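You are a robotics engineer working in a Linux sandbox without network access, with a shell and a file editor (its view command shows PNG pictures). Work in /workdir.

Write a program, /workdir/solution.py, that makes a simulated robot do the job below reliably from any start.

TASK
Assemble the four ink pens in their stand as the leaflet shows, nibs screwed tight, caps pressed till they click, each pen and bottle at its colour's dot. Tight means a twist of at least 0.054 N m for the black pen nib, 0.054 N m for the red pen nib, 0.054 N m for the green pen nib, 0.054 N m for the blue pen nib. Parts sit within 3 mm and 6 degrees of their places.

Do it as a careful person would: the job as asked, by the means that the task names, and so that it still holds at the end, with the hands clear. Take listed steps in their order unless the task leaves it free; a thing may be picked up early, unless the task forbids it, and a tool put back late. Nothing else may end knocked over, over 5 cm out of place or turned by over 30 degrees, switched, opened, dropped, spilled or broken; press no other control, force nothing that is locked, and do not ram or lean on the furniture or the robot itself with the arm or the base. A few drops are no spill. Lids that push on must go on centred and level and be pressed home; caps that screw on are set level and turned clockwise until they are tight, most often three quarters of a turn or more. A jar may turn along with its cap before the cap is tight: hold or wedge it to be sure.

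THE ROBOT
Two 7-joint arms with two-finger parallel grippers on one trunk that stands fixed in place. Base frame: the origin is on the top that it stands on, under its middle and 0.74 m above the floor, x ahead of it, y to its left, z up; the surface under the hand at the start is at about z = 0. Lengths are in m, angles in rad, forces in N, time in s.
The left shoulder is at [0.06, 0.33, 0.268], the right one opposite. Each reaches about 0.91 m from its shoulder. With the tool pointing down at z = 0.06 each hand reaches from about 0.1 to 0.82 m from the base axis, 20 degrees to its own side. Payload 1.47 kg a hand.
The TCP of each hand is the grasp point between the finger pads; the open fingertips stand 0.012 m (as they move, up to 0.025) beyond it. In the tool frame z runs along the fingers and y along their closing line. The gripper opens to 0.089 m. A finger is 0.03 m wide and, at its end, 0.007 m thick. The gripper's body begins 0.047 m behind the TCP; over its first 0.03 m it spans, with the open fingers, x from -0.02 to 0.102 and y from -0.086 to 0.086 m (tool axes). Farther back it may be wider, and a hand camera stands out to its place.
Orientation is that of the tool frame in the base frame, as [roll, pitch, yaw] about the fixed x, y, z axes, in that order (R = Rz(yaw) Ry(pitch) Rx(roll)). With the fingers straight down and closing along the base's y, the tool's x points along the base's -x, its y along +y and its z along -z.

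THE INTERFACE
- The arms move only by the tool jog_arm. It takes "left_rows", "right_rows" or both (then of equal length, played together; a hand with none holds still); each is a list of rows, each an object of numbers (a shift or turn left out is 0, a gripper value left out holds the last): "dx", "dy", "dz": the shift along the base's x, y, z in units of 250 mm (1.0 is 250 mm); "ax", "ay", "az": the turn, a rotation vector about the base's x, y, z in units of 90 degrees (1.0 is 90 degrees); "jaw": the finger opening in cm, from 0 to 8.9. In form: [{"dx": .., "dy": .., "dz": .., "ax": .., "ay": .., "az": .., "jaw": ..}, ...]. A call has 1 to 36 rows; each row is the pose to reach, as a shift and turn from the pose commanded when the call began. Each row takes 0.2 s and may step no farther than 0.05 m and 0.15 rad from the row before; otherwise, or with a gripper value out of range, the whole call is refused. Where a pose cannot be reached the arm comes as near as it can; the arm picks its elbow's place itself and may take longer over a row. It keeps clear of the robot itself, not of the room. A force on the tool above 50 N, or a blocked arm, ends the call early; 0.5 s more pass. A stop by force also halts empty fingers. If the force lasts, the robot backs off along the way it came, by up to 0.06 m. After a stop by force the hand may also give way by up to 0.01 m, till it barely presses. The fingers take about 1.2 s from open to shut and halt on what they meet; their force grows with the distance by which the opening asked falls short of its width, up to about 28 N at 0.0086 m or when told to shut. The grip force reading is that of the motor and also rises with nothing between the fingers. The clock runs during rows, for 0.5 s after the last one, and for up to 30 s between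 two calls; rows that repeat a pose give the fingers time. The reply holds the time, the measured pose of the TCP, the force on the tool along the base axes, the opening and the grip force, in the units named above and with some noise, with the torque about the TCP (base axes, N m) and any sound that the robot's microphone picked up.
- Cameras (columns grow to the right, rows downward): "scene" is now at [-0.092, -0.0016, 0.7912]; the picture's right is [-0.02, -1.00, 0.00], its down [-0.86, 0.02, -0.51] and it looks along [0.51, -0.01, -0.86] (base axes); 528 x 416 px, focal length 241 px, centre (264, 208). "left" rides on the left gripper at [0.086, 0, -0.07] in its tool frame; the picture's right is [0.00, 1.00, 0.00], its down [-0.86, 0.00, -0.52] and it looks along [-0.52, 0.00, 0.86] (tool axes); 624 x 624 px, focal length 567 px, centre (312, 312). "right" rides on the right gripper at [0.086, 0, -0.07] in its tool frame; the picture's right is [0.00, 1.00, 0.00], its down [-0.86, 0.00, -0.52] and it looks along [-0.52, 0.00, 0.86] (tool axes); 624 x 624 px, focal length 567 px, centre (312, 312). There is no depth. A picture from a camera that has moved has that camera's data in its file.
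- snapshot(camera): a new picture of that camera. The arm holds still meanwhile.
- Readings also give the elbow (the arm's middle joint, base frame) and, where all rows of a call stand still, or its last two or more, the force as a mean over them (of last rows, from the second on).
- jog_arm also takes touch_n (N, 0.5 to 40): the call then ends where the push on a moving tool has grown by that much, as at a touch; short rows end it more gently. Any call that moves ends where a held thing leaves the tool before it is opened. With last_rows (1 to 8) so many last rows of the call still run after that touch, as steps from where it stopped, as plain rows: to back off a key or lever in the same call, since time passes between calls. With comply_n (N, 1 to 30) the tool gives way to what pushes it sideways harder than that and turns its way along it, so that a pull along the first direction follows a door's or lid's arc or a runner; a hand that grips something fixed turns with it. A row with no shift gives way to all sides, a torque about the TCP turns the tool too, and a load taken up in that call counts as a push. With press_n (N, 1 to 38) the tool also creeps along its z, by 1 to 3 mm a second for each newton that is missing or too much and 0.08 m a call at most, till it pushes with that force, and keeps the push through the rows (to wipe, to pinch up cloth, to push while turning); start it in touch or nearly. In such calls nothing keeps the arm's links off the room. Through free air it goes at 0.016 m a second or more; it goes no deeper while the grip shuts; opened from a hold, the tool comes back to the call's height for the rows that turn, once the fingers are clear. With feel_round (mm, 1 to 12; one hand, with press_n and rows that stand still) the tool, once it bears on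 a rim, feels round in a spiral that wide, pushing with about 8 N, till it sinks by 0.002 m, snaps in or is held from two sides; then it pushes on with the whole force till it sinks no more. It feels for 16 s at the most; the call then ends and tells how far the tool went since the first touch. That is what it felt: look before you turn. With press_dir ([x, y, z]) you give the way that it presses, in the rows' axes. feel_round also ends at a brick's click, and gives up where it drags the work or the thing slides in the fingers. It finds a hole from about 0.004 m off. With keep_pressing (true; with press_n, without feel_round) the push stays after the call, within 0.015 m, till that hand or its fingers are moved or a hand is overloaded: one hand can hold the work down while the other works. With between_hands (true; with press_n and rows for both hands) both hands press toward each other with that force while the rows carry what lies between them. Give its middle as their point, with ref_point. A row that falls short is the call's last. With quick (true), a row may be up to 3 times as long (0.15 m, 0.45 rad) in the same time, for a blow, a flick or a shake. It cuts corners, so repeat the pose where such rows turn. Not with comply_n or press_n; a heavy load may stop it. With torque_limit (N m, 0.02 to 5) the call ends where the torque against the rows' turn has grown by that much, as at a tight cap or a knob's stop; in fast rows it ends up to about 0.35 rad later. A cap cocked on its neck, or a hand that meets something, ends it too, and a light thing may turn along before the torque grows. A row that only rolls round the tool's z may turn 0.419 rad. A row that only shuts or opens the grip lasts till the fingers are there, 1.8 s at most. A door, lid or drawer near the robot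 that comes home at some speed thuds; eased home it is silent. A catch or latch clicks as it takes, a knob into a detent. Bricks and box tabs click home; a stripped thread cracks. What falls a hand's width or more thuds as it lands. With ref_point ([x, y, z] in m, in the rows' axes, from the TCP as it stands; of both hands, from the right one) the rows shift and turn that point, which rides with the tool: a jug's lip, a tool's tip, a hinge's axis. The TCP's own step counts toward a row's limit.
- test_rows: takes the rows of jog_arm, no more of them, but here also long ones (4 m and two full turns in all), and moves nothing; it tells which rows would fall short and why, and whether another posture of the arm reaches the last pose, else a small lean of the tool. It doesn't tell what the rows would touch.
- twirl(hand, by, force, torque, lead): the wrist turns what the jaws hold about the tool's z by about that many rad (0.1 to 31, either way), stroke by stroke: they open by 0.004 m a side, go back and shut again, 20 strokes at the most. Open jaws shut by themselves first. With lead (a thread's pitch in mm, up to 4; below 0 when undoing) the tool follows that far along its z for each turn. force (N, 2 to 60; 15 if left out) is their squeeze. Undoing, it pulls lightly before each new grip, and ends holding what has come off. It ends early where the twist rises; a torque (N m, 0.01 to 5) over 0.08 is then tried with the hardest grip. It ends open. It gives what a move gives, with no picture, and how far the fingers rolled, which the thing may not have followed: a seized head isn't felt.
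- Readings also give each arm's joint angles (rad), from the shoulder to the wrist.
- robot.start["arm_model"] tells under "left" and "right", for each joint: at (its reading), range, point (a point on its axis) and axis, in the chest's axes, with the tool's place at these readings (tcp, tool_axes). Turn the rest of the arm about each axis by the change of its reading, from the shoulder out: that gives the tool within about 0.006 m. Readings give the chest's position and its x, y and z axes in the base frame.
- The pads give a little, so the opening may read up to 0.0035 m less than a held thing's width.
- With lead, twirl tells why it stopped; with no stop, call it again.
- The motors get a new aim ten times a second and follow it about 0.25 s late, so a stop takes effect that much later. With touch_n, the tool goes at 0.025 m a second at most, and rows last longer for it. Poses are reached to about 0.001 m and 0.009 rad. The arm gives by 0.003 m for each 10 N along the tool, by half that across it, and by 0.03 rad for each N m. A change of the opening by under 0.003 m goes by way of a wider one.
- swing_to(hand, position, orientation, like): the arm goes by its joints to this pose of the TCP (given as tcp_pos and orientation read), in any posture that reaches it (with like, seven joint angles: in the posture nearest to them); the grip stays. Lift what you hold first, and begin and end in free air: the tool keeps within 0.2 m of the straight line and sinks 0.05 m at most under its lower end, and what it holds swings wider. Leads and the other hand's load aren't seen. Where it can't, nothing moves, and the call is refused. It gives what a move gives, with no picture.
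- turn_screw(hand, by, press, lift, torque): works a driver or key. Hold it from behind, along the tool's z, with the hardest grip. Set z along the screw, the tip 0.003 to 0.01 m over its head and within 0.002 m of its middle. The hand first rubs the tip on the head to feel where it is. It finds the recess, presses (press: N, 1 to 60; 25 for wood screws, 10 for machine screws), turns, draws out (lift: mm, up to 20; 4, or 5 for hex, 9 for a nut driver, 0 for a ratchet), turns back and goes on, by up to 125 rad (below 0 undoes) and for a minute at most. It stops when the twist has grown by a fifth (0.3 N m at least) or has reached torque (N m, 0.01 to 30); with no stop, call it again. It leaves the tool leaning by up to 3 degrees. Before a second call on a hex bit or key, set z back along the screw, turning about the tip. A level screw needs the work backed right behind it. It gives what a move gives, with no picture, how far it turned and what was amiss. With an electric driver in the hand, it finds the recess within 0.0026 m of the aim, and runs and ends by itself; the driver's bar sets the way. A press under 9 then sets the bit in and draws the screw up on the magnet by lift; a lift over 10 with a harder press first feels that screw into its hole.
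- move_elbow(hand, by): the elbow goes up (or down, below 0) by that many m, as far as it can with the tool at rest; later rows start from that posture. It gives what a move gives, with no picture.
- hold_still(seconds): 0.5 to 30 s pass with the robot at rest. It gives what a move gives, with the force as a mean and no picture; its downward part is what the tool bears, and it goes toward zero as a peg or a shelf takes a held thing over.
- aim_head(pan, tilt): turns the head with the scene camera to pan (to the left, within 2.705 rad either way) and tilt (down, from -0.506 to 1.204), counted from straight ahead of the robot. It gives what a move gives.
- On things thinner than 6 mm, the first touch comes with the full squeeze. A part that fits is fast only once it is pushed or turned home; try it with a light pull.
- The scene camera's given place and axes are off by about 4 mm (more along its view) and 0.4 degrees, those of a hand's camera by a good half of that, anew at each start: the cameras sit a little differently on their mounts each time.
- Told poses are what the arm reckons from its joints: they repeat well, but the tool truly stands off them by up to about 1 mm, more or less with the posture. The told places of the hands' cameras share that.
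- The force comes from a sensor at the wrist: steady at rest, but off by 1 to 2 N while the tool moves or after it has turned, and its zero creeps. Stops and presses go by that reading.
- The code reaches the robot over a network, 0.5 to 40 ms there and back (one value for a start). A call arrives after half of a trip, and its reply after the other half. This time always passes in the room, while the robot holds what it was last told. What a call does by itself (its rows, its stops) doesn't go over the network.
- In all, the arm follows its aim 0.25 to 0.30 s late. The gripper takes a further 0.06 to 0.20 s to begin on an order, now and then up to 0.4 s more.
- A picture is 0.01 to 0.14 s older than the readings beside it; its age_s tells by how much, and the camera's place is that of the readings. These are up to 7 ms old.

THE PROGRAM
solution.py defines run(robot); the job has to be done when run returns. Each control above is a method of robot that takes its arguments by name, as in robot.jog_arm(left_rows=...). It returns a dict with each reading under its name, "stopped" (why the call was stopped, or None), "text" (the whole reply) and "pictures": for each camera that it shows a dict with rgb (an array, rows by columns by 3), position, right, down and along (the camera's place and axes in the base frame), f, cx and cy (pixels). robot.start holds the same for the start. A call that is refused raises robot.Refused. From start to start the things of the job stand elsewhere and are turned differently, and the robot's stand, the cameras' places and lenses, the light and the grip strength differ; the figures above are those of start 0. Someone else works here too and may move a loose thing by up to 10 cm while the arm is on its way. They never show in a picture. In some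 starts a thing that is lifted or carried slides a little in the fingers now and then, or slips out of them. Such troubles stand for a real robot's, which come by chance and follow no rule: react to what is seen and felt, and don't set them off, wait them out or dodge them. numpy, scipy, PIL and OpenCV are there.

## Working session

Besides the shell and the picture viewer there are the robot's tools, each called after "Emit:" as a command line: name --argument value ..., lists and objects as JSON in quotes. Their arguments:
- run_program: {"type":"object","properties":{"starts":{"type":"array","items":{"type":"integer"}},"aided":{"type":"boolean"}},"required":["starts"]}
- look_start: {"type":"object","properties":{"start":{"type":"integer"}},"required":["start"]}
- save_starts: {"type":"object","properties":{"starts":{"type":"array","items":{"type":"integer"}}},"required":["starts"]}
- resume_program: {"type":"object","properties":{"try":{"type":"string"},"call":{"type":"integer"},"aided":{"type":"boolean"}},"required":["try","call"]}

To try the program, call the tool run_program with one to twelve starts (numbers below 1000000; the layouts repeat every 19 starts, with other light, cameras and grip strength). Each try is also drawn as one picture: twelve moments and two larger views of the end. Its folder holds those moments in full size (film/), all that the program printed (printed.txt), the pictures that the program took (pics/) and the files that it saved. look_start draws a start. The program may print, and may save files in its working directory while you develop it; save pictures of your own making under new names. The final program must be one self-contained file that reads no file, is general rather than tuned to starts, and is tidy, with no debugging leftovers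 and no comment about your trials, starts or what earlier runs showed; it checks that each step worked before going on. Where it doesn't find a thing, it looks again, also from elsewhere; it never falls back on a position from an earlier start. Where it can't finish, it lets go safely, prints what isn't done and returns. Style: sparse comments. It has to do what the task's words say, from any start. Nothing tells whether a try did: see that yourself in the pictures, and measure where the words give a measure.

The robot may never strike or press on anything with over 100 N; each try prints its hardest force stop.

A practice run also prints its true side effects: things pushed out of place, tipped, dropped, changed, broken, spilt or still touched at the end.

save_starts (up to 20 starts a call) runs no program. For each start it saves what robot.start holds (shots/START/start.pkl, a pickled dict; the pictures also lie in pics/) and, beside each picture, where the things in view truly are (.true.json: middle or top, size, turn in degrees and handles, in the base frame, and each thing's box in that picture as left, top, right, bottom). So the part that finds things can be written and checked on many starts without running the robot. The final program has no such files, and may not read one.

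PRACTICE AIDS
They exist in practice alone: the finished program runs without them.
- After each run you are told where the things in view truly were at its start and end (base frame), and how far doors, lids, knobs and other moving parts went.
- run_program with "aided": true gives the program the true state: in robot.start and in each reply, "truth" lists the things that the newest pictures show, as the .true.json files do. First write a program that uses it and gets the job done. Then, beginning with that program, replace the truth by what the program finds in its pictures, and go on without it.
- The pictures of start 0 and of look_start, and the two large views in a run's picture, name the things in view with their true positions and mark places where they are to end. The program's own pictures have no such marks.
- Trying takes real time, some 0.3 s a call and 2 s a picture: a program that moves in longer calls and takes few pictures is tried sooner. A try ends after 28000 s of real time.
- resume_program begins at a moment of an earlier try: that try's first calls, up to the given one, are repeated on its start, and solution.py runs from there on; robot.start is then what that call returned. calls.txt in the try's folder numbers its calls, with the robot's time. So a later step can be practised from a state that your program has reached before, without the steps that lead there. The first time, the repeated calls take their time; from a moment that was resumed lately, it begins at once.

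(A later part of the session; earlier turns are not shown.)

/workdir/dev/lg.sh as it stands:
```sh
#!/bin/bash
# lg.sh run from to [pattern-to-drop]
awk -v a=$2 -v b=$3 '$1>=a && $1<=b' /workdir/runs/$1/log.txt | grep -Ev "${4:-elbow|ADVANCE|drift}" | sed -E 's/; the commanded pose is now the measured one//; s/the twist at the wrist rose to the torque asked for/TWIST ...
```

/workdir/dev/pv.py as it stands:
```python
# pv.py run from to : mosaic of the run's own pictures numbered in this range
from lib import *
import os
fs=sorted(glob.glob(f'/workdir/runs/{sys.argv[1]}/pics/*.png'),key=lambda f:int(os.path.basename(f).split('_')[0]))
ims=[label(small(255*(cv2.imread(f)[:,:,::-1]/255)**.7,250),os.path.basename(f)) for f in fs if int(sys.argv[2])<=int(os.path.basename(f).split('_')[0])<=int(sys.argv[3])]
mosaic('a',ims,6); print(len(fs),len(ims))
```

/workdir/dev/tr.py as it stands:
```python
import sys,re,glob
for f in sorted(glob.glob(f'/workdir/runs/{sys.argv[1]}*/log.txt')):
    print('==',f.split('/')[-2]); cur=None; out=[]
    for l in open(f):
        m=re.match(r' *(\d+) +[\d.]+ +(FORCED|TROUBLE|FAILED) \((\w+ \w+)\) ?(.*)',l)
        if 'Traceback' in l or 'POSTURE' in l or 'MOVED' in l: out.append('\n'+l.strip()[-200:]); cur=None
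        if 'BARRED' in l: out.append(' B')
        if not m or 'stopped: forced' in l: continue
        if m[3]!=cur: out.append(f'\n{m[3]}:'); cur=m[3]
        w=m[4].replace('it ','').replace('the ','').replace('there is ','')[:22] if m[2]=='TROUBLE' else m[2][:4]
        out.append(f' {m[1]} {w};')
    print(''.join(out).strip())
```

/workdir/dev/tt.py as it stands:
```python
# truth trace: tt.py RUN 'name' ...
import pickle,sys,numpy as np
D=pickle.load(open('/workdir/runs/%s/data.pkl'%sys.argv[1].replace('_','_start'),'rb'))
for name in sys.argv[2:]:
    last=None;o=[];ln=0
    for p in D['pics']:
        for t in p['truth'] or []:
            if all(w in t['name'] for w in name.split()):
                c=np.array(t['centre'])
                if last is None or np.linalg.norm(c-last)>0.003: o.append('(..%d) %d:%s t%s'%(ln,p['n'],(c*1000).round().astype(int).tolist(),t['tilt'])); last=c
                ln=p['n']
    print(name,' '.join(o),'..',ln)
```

```bash
cd /workdir/dev; python3 tr.py 030
```

```text
== 030_start58
barrel green: 93 FORC; B
barrel blue: 141 FORC; B
cartridge green: 237 FORC; B 296 does not go in as was ; 319 fingers did not close ; 410 does not go in as was ;
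nib black: 472 is no longer where was;
nib green: 531 FORC; B 563 does not go in as was ; 592 does not go in as was ; B
cap red: 681 right arm was stopped:;
bottle sepia: 768 FORC; B
bottle white: 822 FORC; B 857 does not go in as was ; B B 886 right arm was stopped:; 915 does not go in as was ;
== 030_start59
barrel green: 96 FORC; B
nib black: 250 FORC; B
nib green: 321 FORC; B
cap red: 409 FORC; B
cap green: 453 FORC; B
cap blue: 507 FORC; B
bottle sepia: 560 FORC; B
bottle white: 609 FORC; B
== 030_start60
barrel green: 96 FORC; B
barrel blue: 139 FORC; B
cartridge black: 193 FORC; B
cartridge green: 258 FORC; B 291 does not go in as was ;
nib black: 365 FORC; B
nib blue: 452 FORC; B 468 no room to get at it; 472 no room to get at it; 472 FAIL;
cap red: 514 FORC; B
bottle sepia: 574 is no longer where was; 600 FORC; B
== 030_start62
barrel red: 79 FORC; B
barrel green: 144 FORC; B 176 does not go in as was ;
barrel blue: 247 FORC; B
cartridge green: 315 FORC; B 347 does not go in as was ;
cartridge blue: 395 FORC; B
nib blue: 514 FORC; B 546 does not go in as was ; B
bottle sepia: 691 FORC; B
== 030_start63
barrel green: 97 FORC; B
cartridge red: 168 FORC; 168 slipped out of fingers;
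cartridge green: 188 FORC; B
cartridge blue: 231 FORC; B
nib red: 310 FORC; B
nib blue: 375 FORC; B 406 does not go in as was ;
cap black: 463 FORC; B
cap red: 514 FORC; B
cap blue: 583 FORC; B 660 does not go in as was ; 721 does not go in as was ; 781 does not go in as was ; 842 does not go in as was ; 905 does not go in as was ;
bottle sepia: 954 FORC; B
bottle white: 1053 FORC; 1053 slipped out of fingers;
== 030_start64
barrel red: 79 FORC; B
barrel green: 128 FORC; B
barrel blue: 172 FORC; B
cartridge red: 254 FORC; 254 slipped out of fingers;
nib black: 316 FORC; B 347 does not go in as was ; 377 does not go in as was ;
cap black: 494 FORC; B B
bottle white: 649 left arm was stopped: ;
== 030_start66
barrel red: 80 FORC; B
barrel green: 126 FORC; B B
cartridge black: 198 FORC; B B 224 left arm was stopped: ;
cartridge red: 273 FORC; B
nib black: 367 FORC; B
nib green: 441 FORC; B 542 is nowhere in sight;
nib blue: 600 does not go in as was ; 671 does not go in as was ; 742 does not go in as was ; 817 does not go in as was ; 889 does not go in as was ; B B
nib green: 1000 is nowhere in sight; 1000 FAIL; B
nib blue: 1058 right arm was stopped:; 1135 does not go in as was ; 1164 does not go in as was ;
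cap red: 1236 FORC; B 1267 does not go in as was ;
cap blue: 1315 FORC; B
bottle white: 1388 FORC; B 1419 does not go in as was ;
== 030_start71
barrel red: 76 FORC; B
barrel green: 97 FORC; B
nib black: 256 FORC; B 284 fingers did not close ; 311 fingers did not close ;
nib red: 358 FORC; B 391 does not go in as was ;
cap green: 530 FORC; B
```

```bash
cd /workdir/dev; grep -h "was stopped" ../runs/030_start*/log.txt | grep -v forced | cut -c1-220; python3 tt.py 030_66 'green nib' 'blue nib' 'black cartridge'; W=150 ./lg.sh 030_start66 436 680 | cut -c1-150 | head -90
```

```text
 681 1020.6   BARRED the right arm was stopped: stopped in row 11 (right hand): the held thing left the tool; the commanded pose is now the measured one [305.54 -53.36 192.05] [-0.  0. -1.]
 681 1020.6 TROUBLE (cap red) the right arm was stopped: stopped in row 11 (right hand): the held thing left the tool; the commanded pose is now the measured one
 886 1337.7   BARRED the right arm was stopped: stopped in row 13 (right hand): the held thing left the tool; the commanded pose is now the measured one [ 305.73 -234.02  106.21] [-0.    0.87 -0.5 ]
 886 1337.7 TROUBLE (bottle white) the right arm was stopped: stopped in row 13 (right hand): the held thing left the tool; the commanded pose is now the measured one
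 649  956.2   BARRED the left arm was stopped: stopped in row 1 (left hand): the held thing left the tool; the commanded pose is now the measured one [ 306.19 -121.38  113.59] [ 0.    0.24 -0.97]
 649  956.2 TROUBLE (bottle white) the left arm was stopped: stopped in row 1 (left hand): the held thing left the tool; the commanded pose is now the measured one
 224  299.9   BARRED the left arm was stopped: stopped in row 2 (left hand): the held thing left the tool; the commanded pose is now the measured one [177.23 -16.34 135.39] [ 0.34  0.07 -0.94]
 224  299.9 TROUBLE (cartridge black) the left arm was stopped: stopped in row 2 (left hand): the held thing left the tool; the commanded pose is now the measured one
1058 1415.8   BARRED the right arm was stopped: stopped in row 4 (right hand): the force on the tool passed its limit at 56 N (the readings are from after the stop); the commanded pose is now the measured one [ 399.87 -3
1058 1415.8 TROUBLE (nib blue) the right arm was stopped: stopped in row 4 (right hand): the force on the tool passed its limit at 56 N (the readings are from after the stop); the commanded pose is now the measured one
green nib (..0) 8:[275, -426, 8] t90 (..434) 447:[306, -258, 107] t0 (..952) 1013:[303, -265, 108] t15 (..1019) 1026:[308, -267, 112] t24 (..1026) 1032:[307, -262, 108] t13 (..1032) 1036:[306, -266, 108] t16 (..1044) 1049:[301, -265, 108] t15 (..1054) 1064:[306, -258, 107] t0 (..1074) 1081:[306, -262, 127] t9 (..1081) 1084:[311, -260, 127] t9 (..1087) 1091:[301, -259, 127] t9 (..1111) 1115:[311, -261, 126] t10 (..1115) 1119:[301, -258, 126] t10 (..1119) 1139:[402, -112, 8] t90 .. 1459
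blue nib (..0) 91:[242, -477, 33] t0 (..547) 557:[307, -258, 141] t0 (..589) 604:[401, -141, 21] t0 (..618) 629:[307, -257, 142] t0 (..661) 675:[400, -140, 21] t0 (..689) 700:[306, -257, 142] t0 (..732) 746:[430, -380, 21] t0 (..760) 771:[306, -257, 141] t0 (..807) 821:[400, -380, 21] t0 (..835) 845:[307, -257, 142] t0 (..879) 893:[400, -140, 21] t0 (..1005) 1013:[306, -258, 141] t0 (..1026) 1032:[306, -261, 144] t20 (..1032) 1036:[304, -262, 140] t14 (..1036) 1044:[309, -263, 138] t19 (..1044) 1049:[303, -262, 138] t19 (..1049) 1054:[307, -264, 138] t19 (..1054) 1064:[307, -258, 138] t49 (..1064) 1068:[307, -253, 143] t56 (..1081) 1084:[303, -256, 143] t56 (..1087) 1091:[310, -256, 144] t56 (..1104) 1111:[310, -259, 143] t55 (..1111) 1115:[304, -254, 143] t55 (..1115) 1119:[311, -258, 143] t55 (..1125) 1139:[406, -197, 8] t90 (..1153) 1170:[459, 9, 8] t90 (..1184) 1194:[307, -258, 141] t0 (..1194) 1199:[306, -258, 110] t0 .. 1459
black cartridge (..0) 3:[218, 145, 44] t0 (..192) 203:[210, 180, 30] t90 (..217) 232:[131, -21, 4] t90 (..246) 256:[306, -101, 144] t0 (..256) 261:[306, -102, 66] t0 .. 1459
 437 615.6 shut 15.20 [ 2.29 -0.05 31.69] [-0.1 0.5 -0.1]
 441 624.5 FORCED (nib green) [ 302.25 -244.28 166.4 ]
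 441 624.5 BARRED the right arm was stopped: forced [ 326.48 -193.86 142.12] [-0.66 -0.38 -0.64]
 441 624.5 TROUBLE (nib green) the right arm was stopped: forced
 444 628.3 seated? green-nib@[ 306.7 -205.2 110.3] t0 [0. 0. 0.] [ 0. 0. 1000.] 0.00 0.00 0
 449 634.9 seated? green-nib@[ 306.7 -205.2 110.3] t0 [-0.95 -0.11 3.06] [-27.52 -2.81 999.62] -0.12 0.26 2
 455 641.6 spotted green-nib@[ 306.6 -256.3 105.3] t8 (0.59 0.47) 0.52
 455 641.6 spotted white-bottle@[ 449.7 -209.9 32.2] t0 (0.79 2.47) 0.81
 455 641.6 spotted sepia-bottle@[ 385.8 -302.3 31.9] t0 (0.79 2.30) 0.77
 461 649.1 spotted blue-cap@[ 405.3 -589.5 23.9] t0 (0.87 1.00) 1.00
 461 649.1 spotted blue-nib@[ 242.1 -474.7 32.8] t0 (0.77 2.00) 0.87
 461 649.1 spotted white-bottle@[ 450.5 -210.7 32.5] t0 (0.78 1.81) 0.96
 461 649.1 spotted sepia-bottle@[ 386.5 -302.8 32. ] t0 (0.77 1.96) 0.90
 467 655.3 spotted green-nib@[ 308. -257.2 106.6] t1 (0.46 0.56) 0.72
 467 655.3 spotted blue-nib@[ 242.4 -474.7 32.8] t0 (0.69 0.78) 0.88
 467 655.3 spotted red-cap@[ 270.5 -532.3 21.9] t90 (0.50 0.43) 0.66
 467 655.3 spotted white-bottle@[ 450.4 -210.4 32.2] t0 (0.66 2.19) 0.82
 467 655.3 spotted sepia-bottle@[ 386.7 -302.6 32.1] t0 (0.74 1.86) 0.71
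 473 665.1 spotted green-cap@[ 353.2 -610.7 23.9] t0 (0.87 1.00) 0.97
 473 665.1 spotted blue-cap@[ 405.2 -590. 24. ] t0 (0.87 1.00) 1.00
 473 665.1 spotted blue-nib@[ 241.9 -474.6 32.9] t0 (0.72 1.00) 0.92
 473 665.1 spotted red-cap@[ 272.8 -526.3 35.9] t0 (0.87 1.00) 0.99
 473 665.1 spotted sepia-bottle@[ 386.4 -302.8 31.9] t0 (0.74 1.89) 0.89
 473 665.1 spotted white-bottle@[ 450.4 -210.6 32.2] t0 (0.76 1.21) 0.96
 479 673.0 spotted blue-nib@[ 240.3 -473.6 32.9] t0 (0.74 1.00) 0.88
 479 673.0 spotted red-cap@[ 271.1 -524.1 36.1] t0 (0.83 0.88) 0.97
 479 673.0 spotted black-cap@[ 191.8 -499.7 24. ] t0 (0.86 1.24) 0.87
 485 678.3 spotted white-bottle@[ 450. -209.2 31.8] t0 (0.65 2.15) 0.98
 485 678.3 spotted sepia-bottle@[ 386.1 -301.7 31.8] t0 (0.61 1.99) 0.84
 491 685.5 spotted blue-nib@[ 242.5 -476.8 32.8] t0 (0.72 1.96) 0.86
 491 685.5 spotted red-cap@[ 273.6 -528.6 35.6] t0 (0.89 1.82) 0.87
 491 685.5 spotted black-cap@[ 193.4 -501.3 23.7] t0 (0.85 2.30) 0.92
 497 693.4 spotted green-cap@[ 354.4 -610.3 23.8] t0 (0.93 2.00) 0.92
 497 693.4 spotted green-nib@[ 300.6 -247.9 104.8] t35 (0.70 0.43) 0.69
 497 693.4 spotted blue-cap@[ 406.5 -589.8 23.8] t0 (0.93 2.27) 0.87
 497 693.4 spotted blue-nib@[ 242.9 -475.2 32.8] t0 (0.78 2.11) 0.91
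 497 693.4 spotted red-cap@[ 274. -526.8 35.7] t0 (0.93 2.02) 0.87
 497 693.4 spotted black-cap@[ 194.7 -499.7 23.9] t0 (0.85 1.00) 0.87
 497 693.4 spotted sepia-bottle@[ 386.7 -301.7 32.2] t0 (0.65 2.17) 0.87
 503 702.6 spotted green-cap@[ 353.4 -611. 23.9] t0 (0.87 1.00) 0.97
 503 702.6 spotted blue-cap@[ 405.7 -590.9 23.9] t0 (0.87 1.00) 1.00
 503 702.6 spotted blue-nib@[ 242.5 -488.6 22.5] t72 (0.80 1.00) 0.86
 503 702.6 spotted red-cap@[ 272.6 -525.2 36.1] t0 (0.85 0.90) 0.96
 503 702.6 spotted sepia-bottle@[ 386.7 -302.9 31.9] t0 (0.76 1.89) 0.90
 503 702.6 spotted white-bottle@[ 450.6 -210.6 32.4] t0 (0.77 1.42) 0.97
 523 729.5 spotted green-cap@[ 355.1 -612.3 23.8] t0 (0.92 1.81) 0.89
 523 729.5 spotted blue-nib@[ 243.9 -477.4 32.9] t0 (0.70 2.38) 0.95
 523 729.5 spotted red-cap@[ 274.6 -528.5 35.8] t0 (0.86 2.07) 0.90
 523 729.5 spotted black-cap@[ 194.8 -501.6 23.8] t0 (0.85 2.61) 0.93
 529 735.5 spotted green-cap@[ 355.4 -611. 23.7] t0 (0.94 2.61) 0.82
 529 735.5 spotted blue-cap@[ 407.4 -589.9 23.8] t0 (0.93 2.26) 0.91
 529 735.5 spotted blue-nib@[ 243.7 -475.9 32.8] t0 (0.73 2.00) 0.95
 529 735.5 spotted red-cap@[ 275.2 -527.3 35.9] t0 (0.91 1.87) 0.81
 529 735.5 spotted black-cap@[ 195.1 -500.7 23.9] t0 (0.92 2.00) 0.99
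 542 754.6 TROUBLE (nib green) it is nowhere in sight
 542 754.6 plans seating_grasps (2.25 right 2.69 0.25) (2.28 right -2.80 0.25) 0.02
 547 763.6 confirm blue-nib@[ 243.7 -475.9 32.8] t0 [-0.9 -1.54 -0.01] 0.72 0.98
 550 769.6 shut 15.20 [ 4.33 -0.29 34.76] [-0.3 -0.1 -0.1]
 557 785.6 true in hand [-1.11 0.18 -0.37] tilt 0
 557 785.6 in hand [-0.2 -0.11 -0.46] 0.00 0.96 0.96 12
 559 787.9 lowered 110.11 89.40 [-0.1 0.1 1. ]
 565 792.1 true in hand [-0.69 -0.36 -0.14] tilt 0
 565 792.1 in hand [ 0.05 -0.04 0.09] 0.00 0.94 0.94 12
 567 794.4 lowered 110.15 89.40 [-0.5 -0.3 0.8]
 573 798.6 true in hand [-0.47 -0.16 0.42] tilt 0
 573 798.6 in hand [-0.02 0.13 -0.05] 0.00 0.95 0.95 12
 575 800.9 lowered 110.00 89.40 [ 0.2 -0.5 0.6]
 581 805.2 true in hand [0.03 0.11 0.14] tilt 0
 581 805.2 in hand [-0.09 -0.09 -0.09] 0.00 0.95 0.95 12
 583 807.5 lowered 110.41 89.40 [ 0.1 -0.5 0.4]
 589 811.7 true in hand [-0.75 0.25 0.01] tilt 0
 589 811.7 in hand [ 0.04 -0.06 0.05] 0.00 0.96 0.96 12
 591 814.0 lowered 110.42 89.40 [ 0. -0.1 0.4]
 592 814.9 plans seating_grasps (0.89 right -0.78 0.00) 0.02
 592 814.9 plans seating_grasps (0.89 right -0.78 0.00) 0.02
 592 814.9 plans seating_grasps (0.89 right -1.04 0.00) 0.02
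 592 814.9 plans seating_grasps (0.89 right -1.04 0.00) 0.02
 592 814.9 plans seating_grasps (0.89 right -1.04 0.00) 0.02
 592 814.9 plans seating_grasps (0.89 right -0.78 0.00) 0.02
 592 814.9 plans seating_grasps (0.89 right -0.78 0.00) 0.02
 592 814.9 plans seating_grasps (0.89 right -1.04 0.00) 0.02
 598 829.1 set down blue-nib@[ 400.2 -139.9 22.1] t0
 600 831.9 TROUBLE (nib blue) it does not go in as it was held
 608 841.1 spotted blue-nib@[ 401. -139.4 20.8] t0 (0.77 2.29) 0.88
 608 841.1 spotted white-bottle@[ 449.4 -210.2 32. ] t0 (0.80 2.68) 0.88
 608 841.1 spotted sepia-bottle@[ 385.8 -301.6 31.8] t0 (0.78 2.09) 0.76
 614 847.3 spotted blue-nib@[ 401. -139.7 20.7] t0 (0.77 2.67) 0.92
 614 847.3 spotted white-bottle@[ 449.3 -210.2 32. ] t0 (0.74 2.47) 0.93
 614 847.3 spotted sepia-bottle@[ 385.2 -302.2 31.6] t0 (0.74 0.81) 0.75
 614 847.3 plans seating_grasps (0.90 right 1.65 0.00) 0.02
```

```bash
cd /workdir/dev; cat sit.py; W=150 ./lg.sh 030_start60 452 473; python3 pv.py 030_start60 460 468; W=170 ./lg.sh 030_start66 1005 1060
```

```text
# sit.py run:n:kind:colour ... : crop of the last picture before call n that shows the part best
from lib import *
from t17 import name
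ims=[]
for a in sys.argv[1:]:
    run,n,kind,col=a.split(':'); D,E,get=load2(run.replace('_','_start')); best=None
    for m in [m for m in sorted(E) if m<=int(n)][-7:]:
        p=get(m); t=[t for t in p.truth if t['name']==name((kind,col))]
        if t:
            c=np.array(t[0]['centre']); d=norm(p.project(c)-p.centre)/300+norm(c-p.pose.p)*2-unit(p.pose.p-c)[2]
            if best is None or d<best[0]: best=(d,p,c,t[0])
    if not best: print('none',a); continue
    _,p,c,t=best; u=p.project(c); k=150/(p.scale(c)*0.085)
    im=cv2.warpAffine(255*(p.image/255)**.8,np.array([[-k,0,150+k*u[0]],[0,-k,150+k*u[1]]]),(300,300),flags=cv2.INTER_CUBIC)
    ims.append(label(im,f"{run}:{p.n} {kind} t{t['tilt']}\n{np.round(c*1000)}"))
mosaic('a',ims,4)
 452 662.2 ! jog_arm ['heard: thud'] None
 452 662.2 FORCED (nib blue) [ 268.36 -289.74 145.66]
 452 662.2 BARRED the right arm was stopped: forced [ 306.01 -149.52 156.18] [-0. -0.48 -0.88]
 452 662.2 TROUBLE (nib blue) the right arm was stopped: forced
 462 674.7 spotted green-cap@[ 322.3 -363.1 36. ] t0 (0.93 2.69) 0.96
 462 674.7 spotted blue-cap@[ 380.9 -466.8 24.1] t0 (0.93 2.00) 0.97
 462 674.7 spotted blue-nib@[ 296. -277.8 7.6] t90 (0.88 1.24) 0.97
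 462 674.7 spotted red-cap@[ 317.3 -473.9 24. ] t0 (0.95 3.00) 0.98
 462 674.7 spotted black-cap@[ 191.6 -389.2 24. ] t0 (0.86 2.76) 0.83
 462 674.7 spotted sepia-bottle@[ 522.9 -337.5 32. ] t0 (0.72 1.02) 0.82
 468 682.7 spotted green-cap@[ 321.8 -362.4 36.3] t0 (0.94 2.46) 0.89
 468 682.7 spotted blue-nib@[ 295.6 -277.2 8. ] t90 (0.83 1.83) 0.84
 468 682.7 spotted blue-cap@[ 381.5 -466.9 23.8] t0 (0.87 1.00) 0.85
 468 682.7 spotted red-cap@[ 317.6 -474.1 23.8] t0 (0.87 1.00) 0.93
 468 682.7 spotted black-cap@[ 191.4 -389.1 30.5] t180 (0.79 0.85) 0.80
 468 682.7 FETCH blue-nib@[ 295.6 -277.2 8. ] t90 true [ 0.37 0.22 -0.02] 90 83.00 -6.40
 468 682.7 TROUBLE (nib blue) there is no room to get at it
 472 706.6 seated? black-nib@[306.1 -1.7 110.3] t0 [-0.85 -0.16 0.77] [-10.52 -1.46 999.94] 0.62 0.93 2
 472 706.6 seated? green-nib@[ 306. -105.7 110.3] t0 [-0.77 0.44 0.8 ] [-12.27 6. 999.91] 0.59 0.94 2
 472 706.6 seated? red-nib@[306. -53.7 110.3] t0 [-0.68 0.08 0.79] [-10.35 0.03 999.95] 0.63 0.95 2
 472 706.6 FETCH blue-nib@[ 295.6 -277.2 8. ] t90 true [ 0.37 0.22 -0.02] 90 83.00 -6.40
 472 706.6 TROUBLE (nib blue) there is no room to get at it
 472 706.6 FAILED (nib blue)
160 1
1005 1364.0 confirm blue-nib@[ 399.8 -135.9 20.9] t0 [ 1.18 -3.88 0.01] 0.69 0.93
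1008 1370.5 shut 15.20 [-0.15 0.37 31.33] [-0.3 0. -0.1]
1013 1376.4 true in hand [-1. -0.04 0.02] tilt 0
1013 1376.4 in hand [-0.05 -0.24 -0.38] 0.00 0.93 0.93 12
1015 1378.7 lowered 115.44 89.40 [0.1 0.6 0.7]
1019 1381.0 true in hand [-1.44 -0.33 -0.28] tilt 2
1019 1381.0 in hand [ 0.22 0.04 -0.7 ] 0.01 0.85 0.85 12
1021 1383.5 lowered 110.55 89.40 [1. 1. 1.]
1026 1388.3 true in hand [-1.65 0.25 0.82] tilt 11
1026 1388.3 in hand [-0.14 0.51 2.41] -0.00 0.59 0.59 12
1028 1390.7 lowered 111.44 89.40 [0. 1.1 0.5]
1032 1393.4 true in hand [-3.59 -0.64 -2.32] tilt 20
1032 1393.4 in hand [ 3.62 -0.2 -6.83] 0.10 0.55 0.37 12
1036 1396.3 true in hand [-6.86 -0.52 4.93] tilt 14
1036 1396.3 in hand [-0.4 -0.16 0.45] 0.10 0.56 0.40 12
1038 1398.8 lowered 110.94 89.40 [0.9 1.2 0.2]
1044 1403.3 true in hand [-5.64 0.18 4.1 ] tilt 19
1044 1403.3 in hand [-2.32 1.17 4.91] 0.04 0.45 0.40 12
1049 1407.2 true in hand [-5.81 -0.68 4.42] tilt 19
1049 1407.2 in hand [-3.07 -0.13 0.9 ] -0.00 0.47 0.37 12
1054 1410.5 true in hand [-6.42 0.03 4.07] tilt 19
1054 1410.5 in hand [ 0.79 0.15 -0.55] 0.11 0.53 0.34 12
1056 1412.7 lowered 119.59 89.40 [0.1 2. 1.3]
1057 1413.6 plans seating_grasps (0.21 right 2.61 0.00) 0.02
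1057 1413.6 plans seating_grasps (0.61 right -1.83 0.00) 0.02
1057 1413.6 plans seating_grasps (0.14 right -0.52 0.00) 0.02
1057 1413.6 plans seating_grasps (0.34 right -2.61 0.00) 0.02
1057 1413.6 plans seating_grasps (0.56 right 2.35 0.00) 0.02
1057 1413.6 plans seating_grasps (0.22 right -1.04 0.00) 0.02
1057 1413.6 plans seating_grasps (0.52 right -1.30 0.00) 0.02
1057 1413.6 plans seating_grasps (0.23 right -1.57 0.00) 0.02
1058 1415.8 ! jog_arm [] stopped in row 4 (right hand): the force on the tool passed its limit at 56 N (the readings are from after the stop)
1058 1415.8 BARRED the right arm was stopped: stopped in row 4 (right hand): the force on the tool passed its limit at 56 N (the readings are from after the stop) [ 399.8
1058 1415.8 TROUBLE (nib blue) the right arm was stopped: stopped in row 4 (right hand): the force on the tool passed its limit at 56 N (the readings are from after the s
```

View /workdir/pics/a.png

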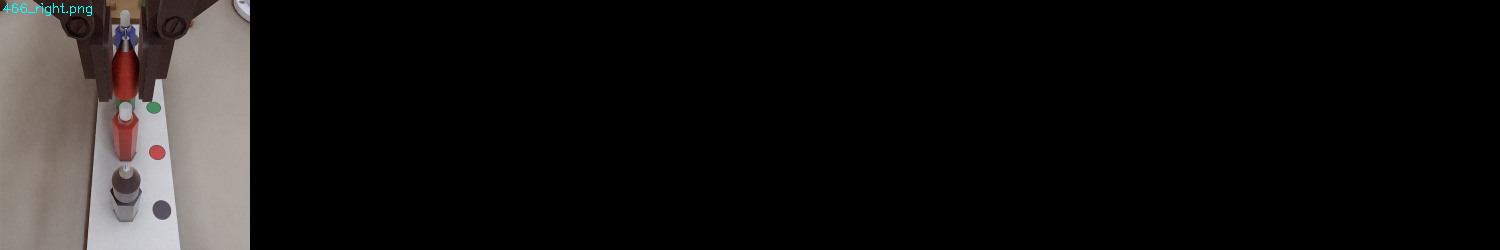

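```bash
cd /workdir/dev; python3 sit.py 030_60:468:nib:blue 030_60:462:nib:blue 030_63:620:cap:blue 030_63:655:cap:blue; python3 tt.py 030_63 'blue cap' 'blue nib' | cut -c1-900;  W=150 ./lg.sh 030_start63 583 662 'elbow|ADVANCE|drift|plans|spotted'
```

```text
blue cap (..0) 3:[364, -420, 10] t90 (..576) 588:[300, -220, 30] t140 (..608) 618:[305, -160, 170] t179 (..650) 666:[400, -82, 24] t180 (..680) 688:[306, -158, 171] t180 (..712) 725:[400, -169, 24] t180 (..739) 748:[306, -157, 171] t180 (..832) 846:[401, -140, 24] t180 (..864) 872:[306, -157, 170] t180 (..896) 908:[380, -89, 10] t90 (..922) 936:[306, -159, 114] t0 .. 1076
blue nib (..0) 8:[274, -318, 21] t0 (..369) 381:[285, -298, 8] t90 (..395) 410:[430, -349, 8] t90 (..424) 434:[306, -158, 141] t1 (..434) 439:[306, -158, 110] t0 .. 945
 583 849.4 ! jog_arm ['heard: thud'] None
 583 849.4 FORCED (cap blue) [ 309.66 -187.65 171.03]
 583 849.4 BARRED the right arm was stopped: forced [ 305.72 -178.87 180.36] [ 0. 0.86 -0.5 ]
 583 849.4 TROUBLE (cap blue) the right arm was stopped: forced
 585 851.9 seated? blue-cap@[ 305.8 -158. 113. ] t0 [0. 0. 0.] [ 0. 0. 1000.] 0.00 0.00 0
 590 857.4 seated? blue-cap@[ 305.8 -158. 113. ] t0 [ 0.28 -0.05 -1.32] [ 13.13 0.01 999.91] 0.36 0.34 2
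 602 871.2 FETCH blue-cap@[ 300.7 -220.8 30.3] t41 true [-0.72 0.79 -0.25] 140 -133.00 -146.42
 611 889.0 shut 18.70 [15.86 -0.08 47.69] [-0.3 -0.1 0. ]
 618 899.6 true in hand [ 2.06 0.36 -0.14] tilt 179
 618 899.6 in hand [0.46 0.27 1.12] -0.00 0.62 0.62 12
 620 902.8 lowered 130.53 89 [-0.2 -0.2 1.6]
 626 906.8 true in hand [ 1.48 0.09 -1.66] tilt 179
 626 906.8 in hand [ 0.05 -0.06 0.05] -0.00 0.63 0.63 12
 628 910.0 lowered 130.75 89 [0.1 0.5 1. ]
 634 913.8 true in hand [ 1.3 0.05 -0.94] tilt 179
 634 913.8 in hand [-0.09 -0.02 -0.06] -0.00 0.62 0.62 12
 636 917.0 lowered 130.85 89 [-0.1 0.3 1.2]
 642 920.7 true in hand [ 1.74 -0.33 -1.08] tilt 179
 642 920.7 in hand [ 0.03 -0.01 0.02] -0.00 0.61 0.61 12
 644 924.0 lowered 130.82 89 [-0.2 -0.2 1.3]
 650 927.8 true in hand [ 1.09 -0.07 -0.96] tilt 179
 650 927.8 in hand [ 0.01 -0.06 0.05] -0.00 0.60 0.60 12
 652 931.1 lowered 130.58 89 [-0.2 0.1 1.6]
 658 944.3 set down blue-cap@[399.9 -79.7 25.6] t0
 660 946.9 TROUBLE (cap blue) it does not go in as it was held
```

View /workdir/pics/a.png

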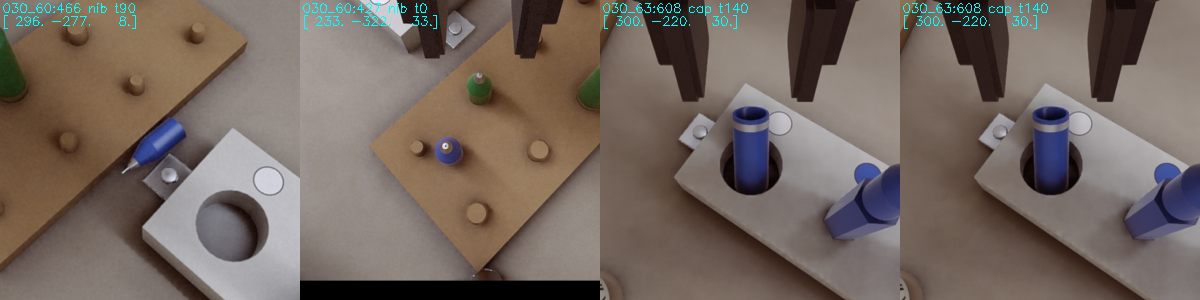

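```bash
cd /workdir/dev; cat src/35_parts.py; sed -n 1,110p src/10_shapes.py; grep -h "spotted.*blue-cap" ../runs/030_start63/log.txt
```

```text
def fit_holder(pictures, start, slack, reaches):
    spread = [slack, slack, 0.5 * MM, 5 * slack]
    x, support = fit_edges(HOLDER, pictures, lambda x, _: nudged(start, x), spread, reaches)
    corners = np.any([picture.shows(nudged(start, x)(HOLDER_OUTLINE)) for picture in pictures], 0)
    return support * (corners.sum() >= 2), nudged(start, x)


def wooden_blocks(pictures):
    """Rough poses of what looks like a holder."""
    woods = (picture.paint("wood") / np.float32(255) for picture in pictures)
    layers = [(rectangle(-62, 62, -112, 112) * MM, -1.5), (HOLDER_OUTLINE, 1)]
    view, shown = top_view(pictures, woods, BOARD_TOP)
    while (view > 0.5).sum() * CELL ** 2 > 0.006:
        near = cv2.dilate(cv2.erode((view > 0.5).astype(np.uint8), np.ones((9, 9))), np.ones((41, 41))) > 0
        score, guess = best_match(view, shown & near, layers, np.radians(np.arange(0, 180, 3)), BOARD_TOP)
        if score < 0.35:
            return
        yield guess
        fill(view, (guess(1.2 * HOLDER_OUTLINE) - TABLE_CELLS[0, 0])[:, 1::-1] / CELL, 0)


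def find_holders(pictures, known):
    """The rack and the peg board, unless their known places fit about as well. Their heights tell them apart."""
    found = {}
    for guess in itertools.islice(wooden_blocks(pictures), 4):
        near = [name for name in HOLDER_TOPS if name in known and norm(known[name].p - guess.p) < 0.2]
        names = set(near) or HOLDER_TOPS.keys() - known.keys()
        best = max([0.45] + [fit_holder(pictures, known[name], MM, (5, 3))[0] + 0.1 for name in near]), None, None
        for aside, name in itertools.product(HOLDER_STEPS, sorted(names - found.keys())):
            if best[0] < 0.85 or not aside.any():
                start = level(*guess(aside)[:2], HOLDER_TOPS[name], guess.yaw)
                best = max(best, (*fit_holder(pictures, start, 8 * MM, (24, 10, 4, 3)), name), key=lambda fit: fit[0])
        if best[1]:
            found[best[2]] = best[1]
    return found


def climb(merit, starts, spread, rounds=5, count=60):
    """A random search round the best of the starts, narrowing by rounds. Returns the best row and its merit."""
    random = np.random.default_rng(0)
    rows = np.atleast_2d(starts)
    for round_ in range(rounds + 1):
        merits = merit(rows)
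        rows = rows[np.argsort(-merits)[:5]]
        if round_ < rounds:
            tries = rows[random.integers(len(rows), size=count)]
            rows = np.vstack([rows, tries + random.normal(size=tries.shape) * spread * 0.65 ** round_])
    return rows[0], float(merits.max())


def find_leaflet(pictures):
    shares, ys = np.array([0.04, 0.2, 0.45, 0.7, 0.95]), np.linspace(-0.2, 0.2, 9)
    inside = np.array([(0.139 * s, y, 0.265 * s) for s in shares for y in ys])
    outside = np.array([(-0.012, y, 0) for y in ys]
                       + [(0.139 * s, y, 0.265 * s) for s in shares for y in (-0.222, 0.222)])

    def merit(rows):
        frames = Rotation.from_rotvec(rows[:, 2:] * UP).as_matrix()
        total = 0
        for points, sign in ((inside, 1), (outside, -1)):
            spots = points @ frames.transpose(0, 2, 1) + (rows * [1, 1, 0])[:, None]
            for picture, white in zip(pictures, whites):
                total = total + sign * sample(white, picture.project(spots)).sum(1)
        return total

    whites = [cv2.morphologyEx(picture.paint("white"), cv2.MORPH_CLOSE, np.ones((15, 15))) for picture in pictures]
    whites = [(white / np.float32(255) - 0.6) * picture.clear for white, picture in zip(whites, pictures)]
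    grid = itertools.product(np.arange(0.3, 0.7, 0.02), np.arange(-0.4, 0.4, 0.04), np.arange(-0.8, 0.81, 0.1))
    (x, y, yaw), score = climb(merit, list(grid), [0.012, 0.03, 0.06], 7, 100)
    return level(x, y, 0, yaw) if score > 12 else None


def probes(rings, feet, axes, eye):
    """For many poses of a round piece: points inside and just outside its outline, and how fully it faces the eye."""
    sight = unit(feet + axes * rings[:, 0].mean() - eye)
    side = unit(np.cross(axes, sight))
    along = np.cross(sight, side)
    sin, cos = (axes * along).sum(1)[:, None], np.abs((axes * sight).sum(1))[:, None]

    def points(heights, aside, ahead):
        return (feet[:, None] + heights[..., None] * axes[:, None]
                + aside[..., None] * side[:, None] + ahead[..., None] * along[:, None])

    heights = np.linspace(rings[0, 0] + 1.5 * MM, rings[-1, 0] - 1.5 * MM, 6)
    radii = np.interp(heights, *rings.T)
    ends = np.repeat([-0.6, 0, 0, 0, 0, 0.6] * radii, 3)
    inside = points(np.repeat(heights, 3), np.outer(radii, [-0.6, 0, 0.6]).ravel(), ends * cos)
    angles = np.radians([-60, -25, 25, 60, 120, 155, 205, 240])
    reach = np.hypot(np.sin(angles), cos * np.cos(angles))
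    height, radius = np.moveaxis(rings[(np.stack([sin * np.cos(angles), reach], -1) @ rings.T).argmax(-1)], -1, 0)
    margin = 2.5 * MM
    beyond = points(height, (radius / reach + margin) * np.sin(angles),
                    (radius * cos ** 2 / reach + margin) * np.cos(angles))
    beside = points(np.repeat(heights[1:-1], 2), np.tile([-1, 1], 4) * (rings[:, 1].max() + margin), 0 * cos)
    return inside, np.concatenate([beyond, beside], 1), ramp(sin[:, 0], 0.05, 0.55)


class Evidence:
    """The paints in some pictures, less the pixels that known things account for."""

    def __init__(self, pictures):
        self.pictures = pictures
        self.free = [picture.clear.copy() for picture in pictures]

    def cover(self, points):
        for picture, free in zip(self.pictures, self.free):
            ahead = points[(points - picture.pose.p) @ picture.pose.axis > 0.03]
            if len(ahead) > 2:
                fill(free, cv2.convexHull(picture.project(ahead).astype(np.float32))[:, 0], 0)

    def cover_shade(self, footprint):
        """Covers the dark seam under those sides of a block that face the camera."""
        for picture, free in zip(self.pictures, self.free):
            for a, b in zip(footprint, np.roll(footprint, -1, 0)):
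                outward = np.cross(unit(b - a), UP)
                seam = np.array([end + by for end in (a, b) for by in (4 * MM * outward, 7 * MM * UP)])
                if (picture.pose.p - a) @ outward > -0.02 and picture.pose.inverse()(seam)[:, 2].min() > 0.03:
                    fill(free, cv2.convexHull(picture.project(seam).astype(np.float32))[:, 0], 0)

    def account_for(self, part):
        for corners in part.shape.corners:
            self.cover(part.pose(corners + MM * unit(corners - corners.mean(0))))

    def likeness(self, telltales, feet, axes):
        """For many poses at once, how well the paints fill their outlines and stop there, and in how many views."""
        score, views = 0, 0
        for rings, paint, share in telltales:
            total, weight = np.zeros((2, len(feet)))
            for picture, free in zip(self.pictures, self.free):
                if not (np.abs(picture.project(feet) - picture.centre) < 1.5 * picture.centre).all(1).any():
                    continue
                inside, outside, trust = probes(rings, feet, axes, picture.pose.p)
                values = []
                for pixels in (picture.project(inside), picture.project(outside)):
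                    seen = sample(free, pixels)
                    values.append((picture.tint(paint, pixels) * seen).sum(1) / (seen.sum(1) + 1e-6))
                    trust = trust * ramp(seen.mean(1), 0.15, 0.9)
                total, weight = total + (values[0] - values[1]) * trust, weight + trust
            score, views = score + share * total / (weight + 0.15), views + share * weight
        return score, views

    def blobs(self, paint):
        for picture, free in zip(self.pictures, self.free):
            mask = (cv2.blur(picture.paint(paint) * free, (5, 5)) > 140).astype(np.uint8)
            solid = cv2.morphologyEx(mask, cv2.MORPH_OPEN, np.ones((5, 5)))
            _, _, stats, centres = cv2.connectedComponentsWithStats(solid)
            for area, centre in zip(stats[1:, cv2.CC_STAT_AREA], centres[1:]):
                spot = picture.on_plane(centre, 0.02)
                around = picture.project(spot + np.vstack([circle(0.04, 0, 24), circle(0.06, 0, 24)]))
                off_table = (picture.tint("dark", around) - 0.4) @ sample(free, around) > 0
                if 5 * MM < np.sqrt(area) / picture.scale(spot) < 60 * MM and not off_table:
                    yield picture, centre


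def telltales(kind, colour, sunk=0.0):
    """The pieces by which a part is known: their rings, their paint and their share in the verdict."""
    patches = SHAPES[kind].patches
    if kind == "bottle":
        return [(patches["black"], "black", 0.7), (patches["ink"], "glass", 0.3)]
    rings = patches["ink"]
    if sunk:
        rings = np.vstack([[sunk, np.interp(sunk, *rings.T)], rings[rings[:, 0] > sunk]])
    if kind == "cartridge":
        return [(rings, "dark" if colour == "black" else colour, 0.65), (patches["white"], "white", 0.35)]
    return [(rings, "dark" if colour == "black" and sunk else colour, 1.0)]


def directions(bearings, tilts):
    return np.stack([np.cos(bearings) * np.sin(tilts), np.sin(bearings) * np.sin(tilts), np.cos(tilts)], -1)


def resting_pose(middle, height, bearing_, tilt):
    """The pose whose point at this height is at the middle; a lying barrel has a flat side down."""
    R = yawed(bearing_) @ turn([0, tilt, 0]) @ yawed(PI / 2)
    return Pose(middle - height * R[:, 2], R)


def lookalikes(part, pictures):
    """What else the part's telltale paint leaves open: a bottle's filling, or which way round a part lies."""
    if part.kind == "bottle":
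        return [replace(part, colour=filling_of(part, pictures))]
    middle = part.at(part.shape.patches["ink"][[0, -1], 0].mean())
    pivots = [part.pose.R[:, 0]] + [UP] * bool(0.1 < abs(part.pose.axis[2]) < 0.4)
    return [part] + [part.placed(part.pose.turned(PI * pivot, middle)) for pivot in pivots]


def filling_of(bottle, pictures):
    body = bottle.pose(np.vstack([circle(r * MM, z * MM, 12) for r, z in ((15, 44), (15, 38), (15, 5))]))
    brown = np.concatenate([p.tint("sepia", p.project(body))[p.shows(body)] for p in pictures])
    return "sepia" if brown.sum() > 0.12 * len(brown) else "white"


# ---------------------------------------------------------------- shapes

class Shape:
    """A part as a stack of convex pieces: (paint, [(height, radius), ...], corners), in mm."""

    def __init__(self, width, *pieces):
        self.width = width * MM
        self.paints = [paint for paint, _, _ in pieces]
        self.corners = [np.vstack([circle(r * MM, z * MM, n) for z, r in rings]) for _, rings, n in pieces]
        self.spans = [(rings[0][0] * MM, rings[-1][0] * MM) for _, rings, _ in pieces]
        self.profile = np.array([ring for _, rings, _ in pieces if len(rings) > 1 for ring in rings]) * MM
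        self.length, self.radius = self.profile.max(0)
        self.patches = {paint: np.array(rings) * MM for paint, rings, _ in pieces if rings[-1][0] - rings[0][0] > 4}

    def hulls(self, picture, pose):
        """Each piece's paint and outline (on the part and in the picture), the nearest first."""
        eye = pose.inverse()(picture.pose.p)[2]
        order = np.argsort([max(low - eye, eye - high) for low, high in self.spans])
        found = []
        for i in order:
            pixels = picture.project(pose(self.corners[i]))
            ring = cv2.convexHull(pixels.astype(np.float32), returnPoints=False)[:, 0]
            found.append((self.paints[i], self.corners[i][ring], pixels[ring]))
        return found

    def edges(self, picture, pose):
        """Points of the part on its visible edges, with their outward normals in the picture."""
        points, normals, nearer = [], [], []
        for _, corners, pixels in self.hulls(picture, pose):
            sides = np.roll(pixels, -1, 0) - pixels
            lengths = np.linalg.norm(sides, axis=1)
            outward = unit(sides)[:, ::-1] * [1, -1]
            ends = np.cumsum(lengths)
            count = int(np.clip(ends[-1] / 4, 6, 90))
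            along = (np.arange(count) + 0.5) * ends[-1] / count
            side = np.searchsorted(ends, along)
            share = (1 - (ends[side] - along) / np.maximum(lengths[side], 1e-9))[:, None]
            spots = corners[side] * (1 - share) + np.roll(corners, -1, 0)[side] * share
            at = picture.project(pose(spots))
            shown = np.ones(count, bool)
            for other, out in nearer:
                shown &= ((at[:, None] - other) * out).sum(-1).max(1) > 0.4
            nearer.append((pixels, outward))
            points.append(spots[shown])
            normals.append(outward[side][shown])
        return np.vstack(points), np.vstack(normals)


class FlatShape:
    """Edges drawn on a plane, given as closed polygons."""

    def __init__(self, polygons, spacing):
        points, tangents = [], []
        for polygon in polygons:
            for a, b in zip(polygon, np.roll(polygon, -1, 0)):
                count = int(np.clip(round(norm(b - a) / spacing), 1, 24))
                for share in np.arange(1, count + 1) / (count + 1):
                    points.append(a + share * (b - a))
                    tangents.append(unit(b - a))
        self.points, self.tangents = np.array(points), np.array(tangents)

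    def edges(self, picture, pose):
        step = picture.project(pose(self.points + 1e-4 * self.tangents)) - picture.project(pose(self.points))
        return self.points, unit(step)[:, ::-1] * [1, -1]


def rectangle(x0, x1, y0, y1):
    return np.array([[x0, y0, 0], [x1, y0, 0], [x1, y1, 0], [x0, y1, 0]], float)


SHAPES = {
    "barrel": Shape(17, ("ink", [(0, 8.1), (2, 9.81), (80, 9.81)], 6), ("ink", [(80.01, 9.81)], 6),
                    ("metal", [(80.02, 5.4), (84, 5.4)], 32), ("bore", [(84.01, 4.65)], 32)),
    "cartridge": Shape(8.5, ("ink", [(0, 2.7), (3.7, 4.35), (64, 4.35)], 24),
                       ("white", [(64, 4.35), (74.2, 4.35), (76, 3.3)], 24), ("white", [(76.01, 3.3)], 24)),
    "nib": Shape(15, ("ink", [(0, 7.45), (21.8, 7.45), (32, 3.5)], 32), ("metal", [(32, 3.5), (37, 1.6)], 16),
                 ("metal", [(37.01, 1.6)], 16), ("tip", [(37.02, 0.5), (41.7, 0.5)], 8)),
    "cap": Shape(19.6, ("ink", [(0, 9.8), (1.5, 9.8)], 32), ("metal", [(1.5, 9.9), (6.5, 9.9)], 32),
                 ("ink", [(6.5, 9.8), (47, 9.8), (48, 9.2)], 32)),
    "bottle": Shape(34, ("ink", [(0, 15), (2, 17), (42, 17), (50, 10)], 40),
                    ("black", [(50, 11.5), (63, 11.5), (64, 10.9)], 32)),
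}

STAND_OUTLINE = rectangle(-42, 30, -168, 168) * MM
STAND_HOLES = ([circle(10.39 * MM, 0, 6) + [0, y, 0] for y in PEN_HOLES]
               + [circle(17.85 * MM, 0, 32) + [0, y, 0] for y in WELLS])
STAND_DOTS = [circle(8.0 * MM, 0.45 * MM, 20) + [DOT_ROW, y, 0] for y in PEN_HOLES]
STAND_MARKS = [circle(11 * MM, 0, 12), circle(9 * MM, 0, 12) + [DOT_ROW, 0, 0],
               circle(9 * MM, -42 * MM, 12)[:, ::-1] - UP * STAND_TOP / 2]
STAND = FlatShape([STAND_OUTLINE] + STAND_HOLES + STAND_DOTS, 3.4 * MM)
HOLDER_OUTLINE = rectangle(-HOLDER_HALF[0], HOLDER_HALF[0], -HOLDER_HALF[1], HOLDER_HALF[1])
HOLDER = FlatShape([HOLDER_OUTLINE], 5 * MM)
LEAFLET_PRINT = np.array([(139 * s, y, 265 * s) for s in np.linspace(0.07, 1, 8) for y in range(-210, 211, 30)]) * MM
OUTLINES = {"stand": STAND_OUTLINE, "rack": HOLDER_OUTLINE, "board": HOLDER_OUTLINE}


@dataclass(frozen=True, eq=False)
class Part:
    """A part whose pose has its origin at the foot and its z along the part."""
    kind: str
    colour: str
    pose: Pose

    @property
    def shape(self):
        return SHAPES[self.kind]

    @property
    def key(self):
        return self.kind, self.colour
  46   56.5   spotted blue-cap@[ 364.6 -422.3    9.9] t90 (0.963 4.105) 0.904
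 246  343.6   spotted blue-cap@[ 365.1 -421.8    9.9] t90 (0.892 1.802) 0.918
 320  450.2   spotted blue-cap@[ 364.9 -422.    10. ] t90 (0.879 2.818) 0.927
 326  458.5   spotted blue-cap@[ 364.4 -421.2   10.2] t90 (0.894 1.273) 0.910
 385  544.2   spotted blue-cap@[ 365.1 -421.7   10.2] t90 (0.876 2.983) 0.867
 391  552.5   spotted blue-cap@[ 364.  -421.2   10.2] t90 (0.870 1.000) 0.952
 414  595.4   spotted blue-cap@[ 364.  -422.3   10.3] t90 (0.938 2.703) 0.834
 420  603.3   spotted blue-cap@[ 364.3 -421.5   10.2] t90 (0.940 2.580) 0.888
 473  678.5   spotted blue-cap@[ 364.3 -422.3   10.6] t90 (0.934 2.633) 0.864
 523  756.2   spotted blue-cap@[ 365.1 -421.7   10.6] t90 (0.884 2.835) 0.856
 529  763.7   spotted blue-cap@[ 364.1 -421.7   10.1] t90 (0.947 2.673) 0.939
 572  828.2   spotted blue-cap@[ 363.8 -422.1    9.8] t90 (0.930 2.677) 0.904
 596  863.5   spotted blue-cap@[ 301.4 -220.3   30.2] t41 (0.793 1.617) 0.565
 602  871.2   spotted blue-cap@[ 300.7 -220.8   30.3] t41 (0.683 1.514) 0.728
 670  960.6   spotted blue-cap@[400.4 -82.1  24.2] t0 (0.829 2.325) 0.751
 676  967.8   spotted blue-cap@[400.  -82.8  24. ] t0 (0.791 2.729) 0.862
 729 1037.0   spotted blue-cap@[ 400.9 -170.3   23.9] t0 (0.802 2.319) 0.861
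 735 1043.5   spotted blue-cap@[ 400.9 -170.5   24. ] t0 (0.821 2.722) 0.780
 789 1114.8   spotted blue-cap@[ 399.9 -140.2   24. ] t0 (0.805 2.314) 0.871
 795 1121.0   spotted blue-cap@[ 399.3 -139.9   24.3] t0 (0.788 2.715) 0.827
 854 1198.9   spotted blue-cap@[ 402.1 -138.9   26.4] t2 (0.812 2.243) 0.716
 860 1204.5   spotted blue-cap@[ 401.6 -141.    24.1] t0 (0.838 2.721) 0.736
 912 1260.8   spotted blue-cap@[380.3 -88.9   9.9] t90 (0.839 3.000) 0.861
 918 1266.5   spotted blue-cap@[380.2 -89.4   9.6] t90 (0.800 3.000) 0.958
```

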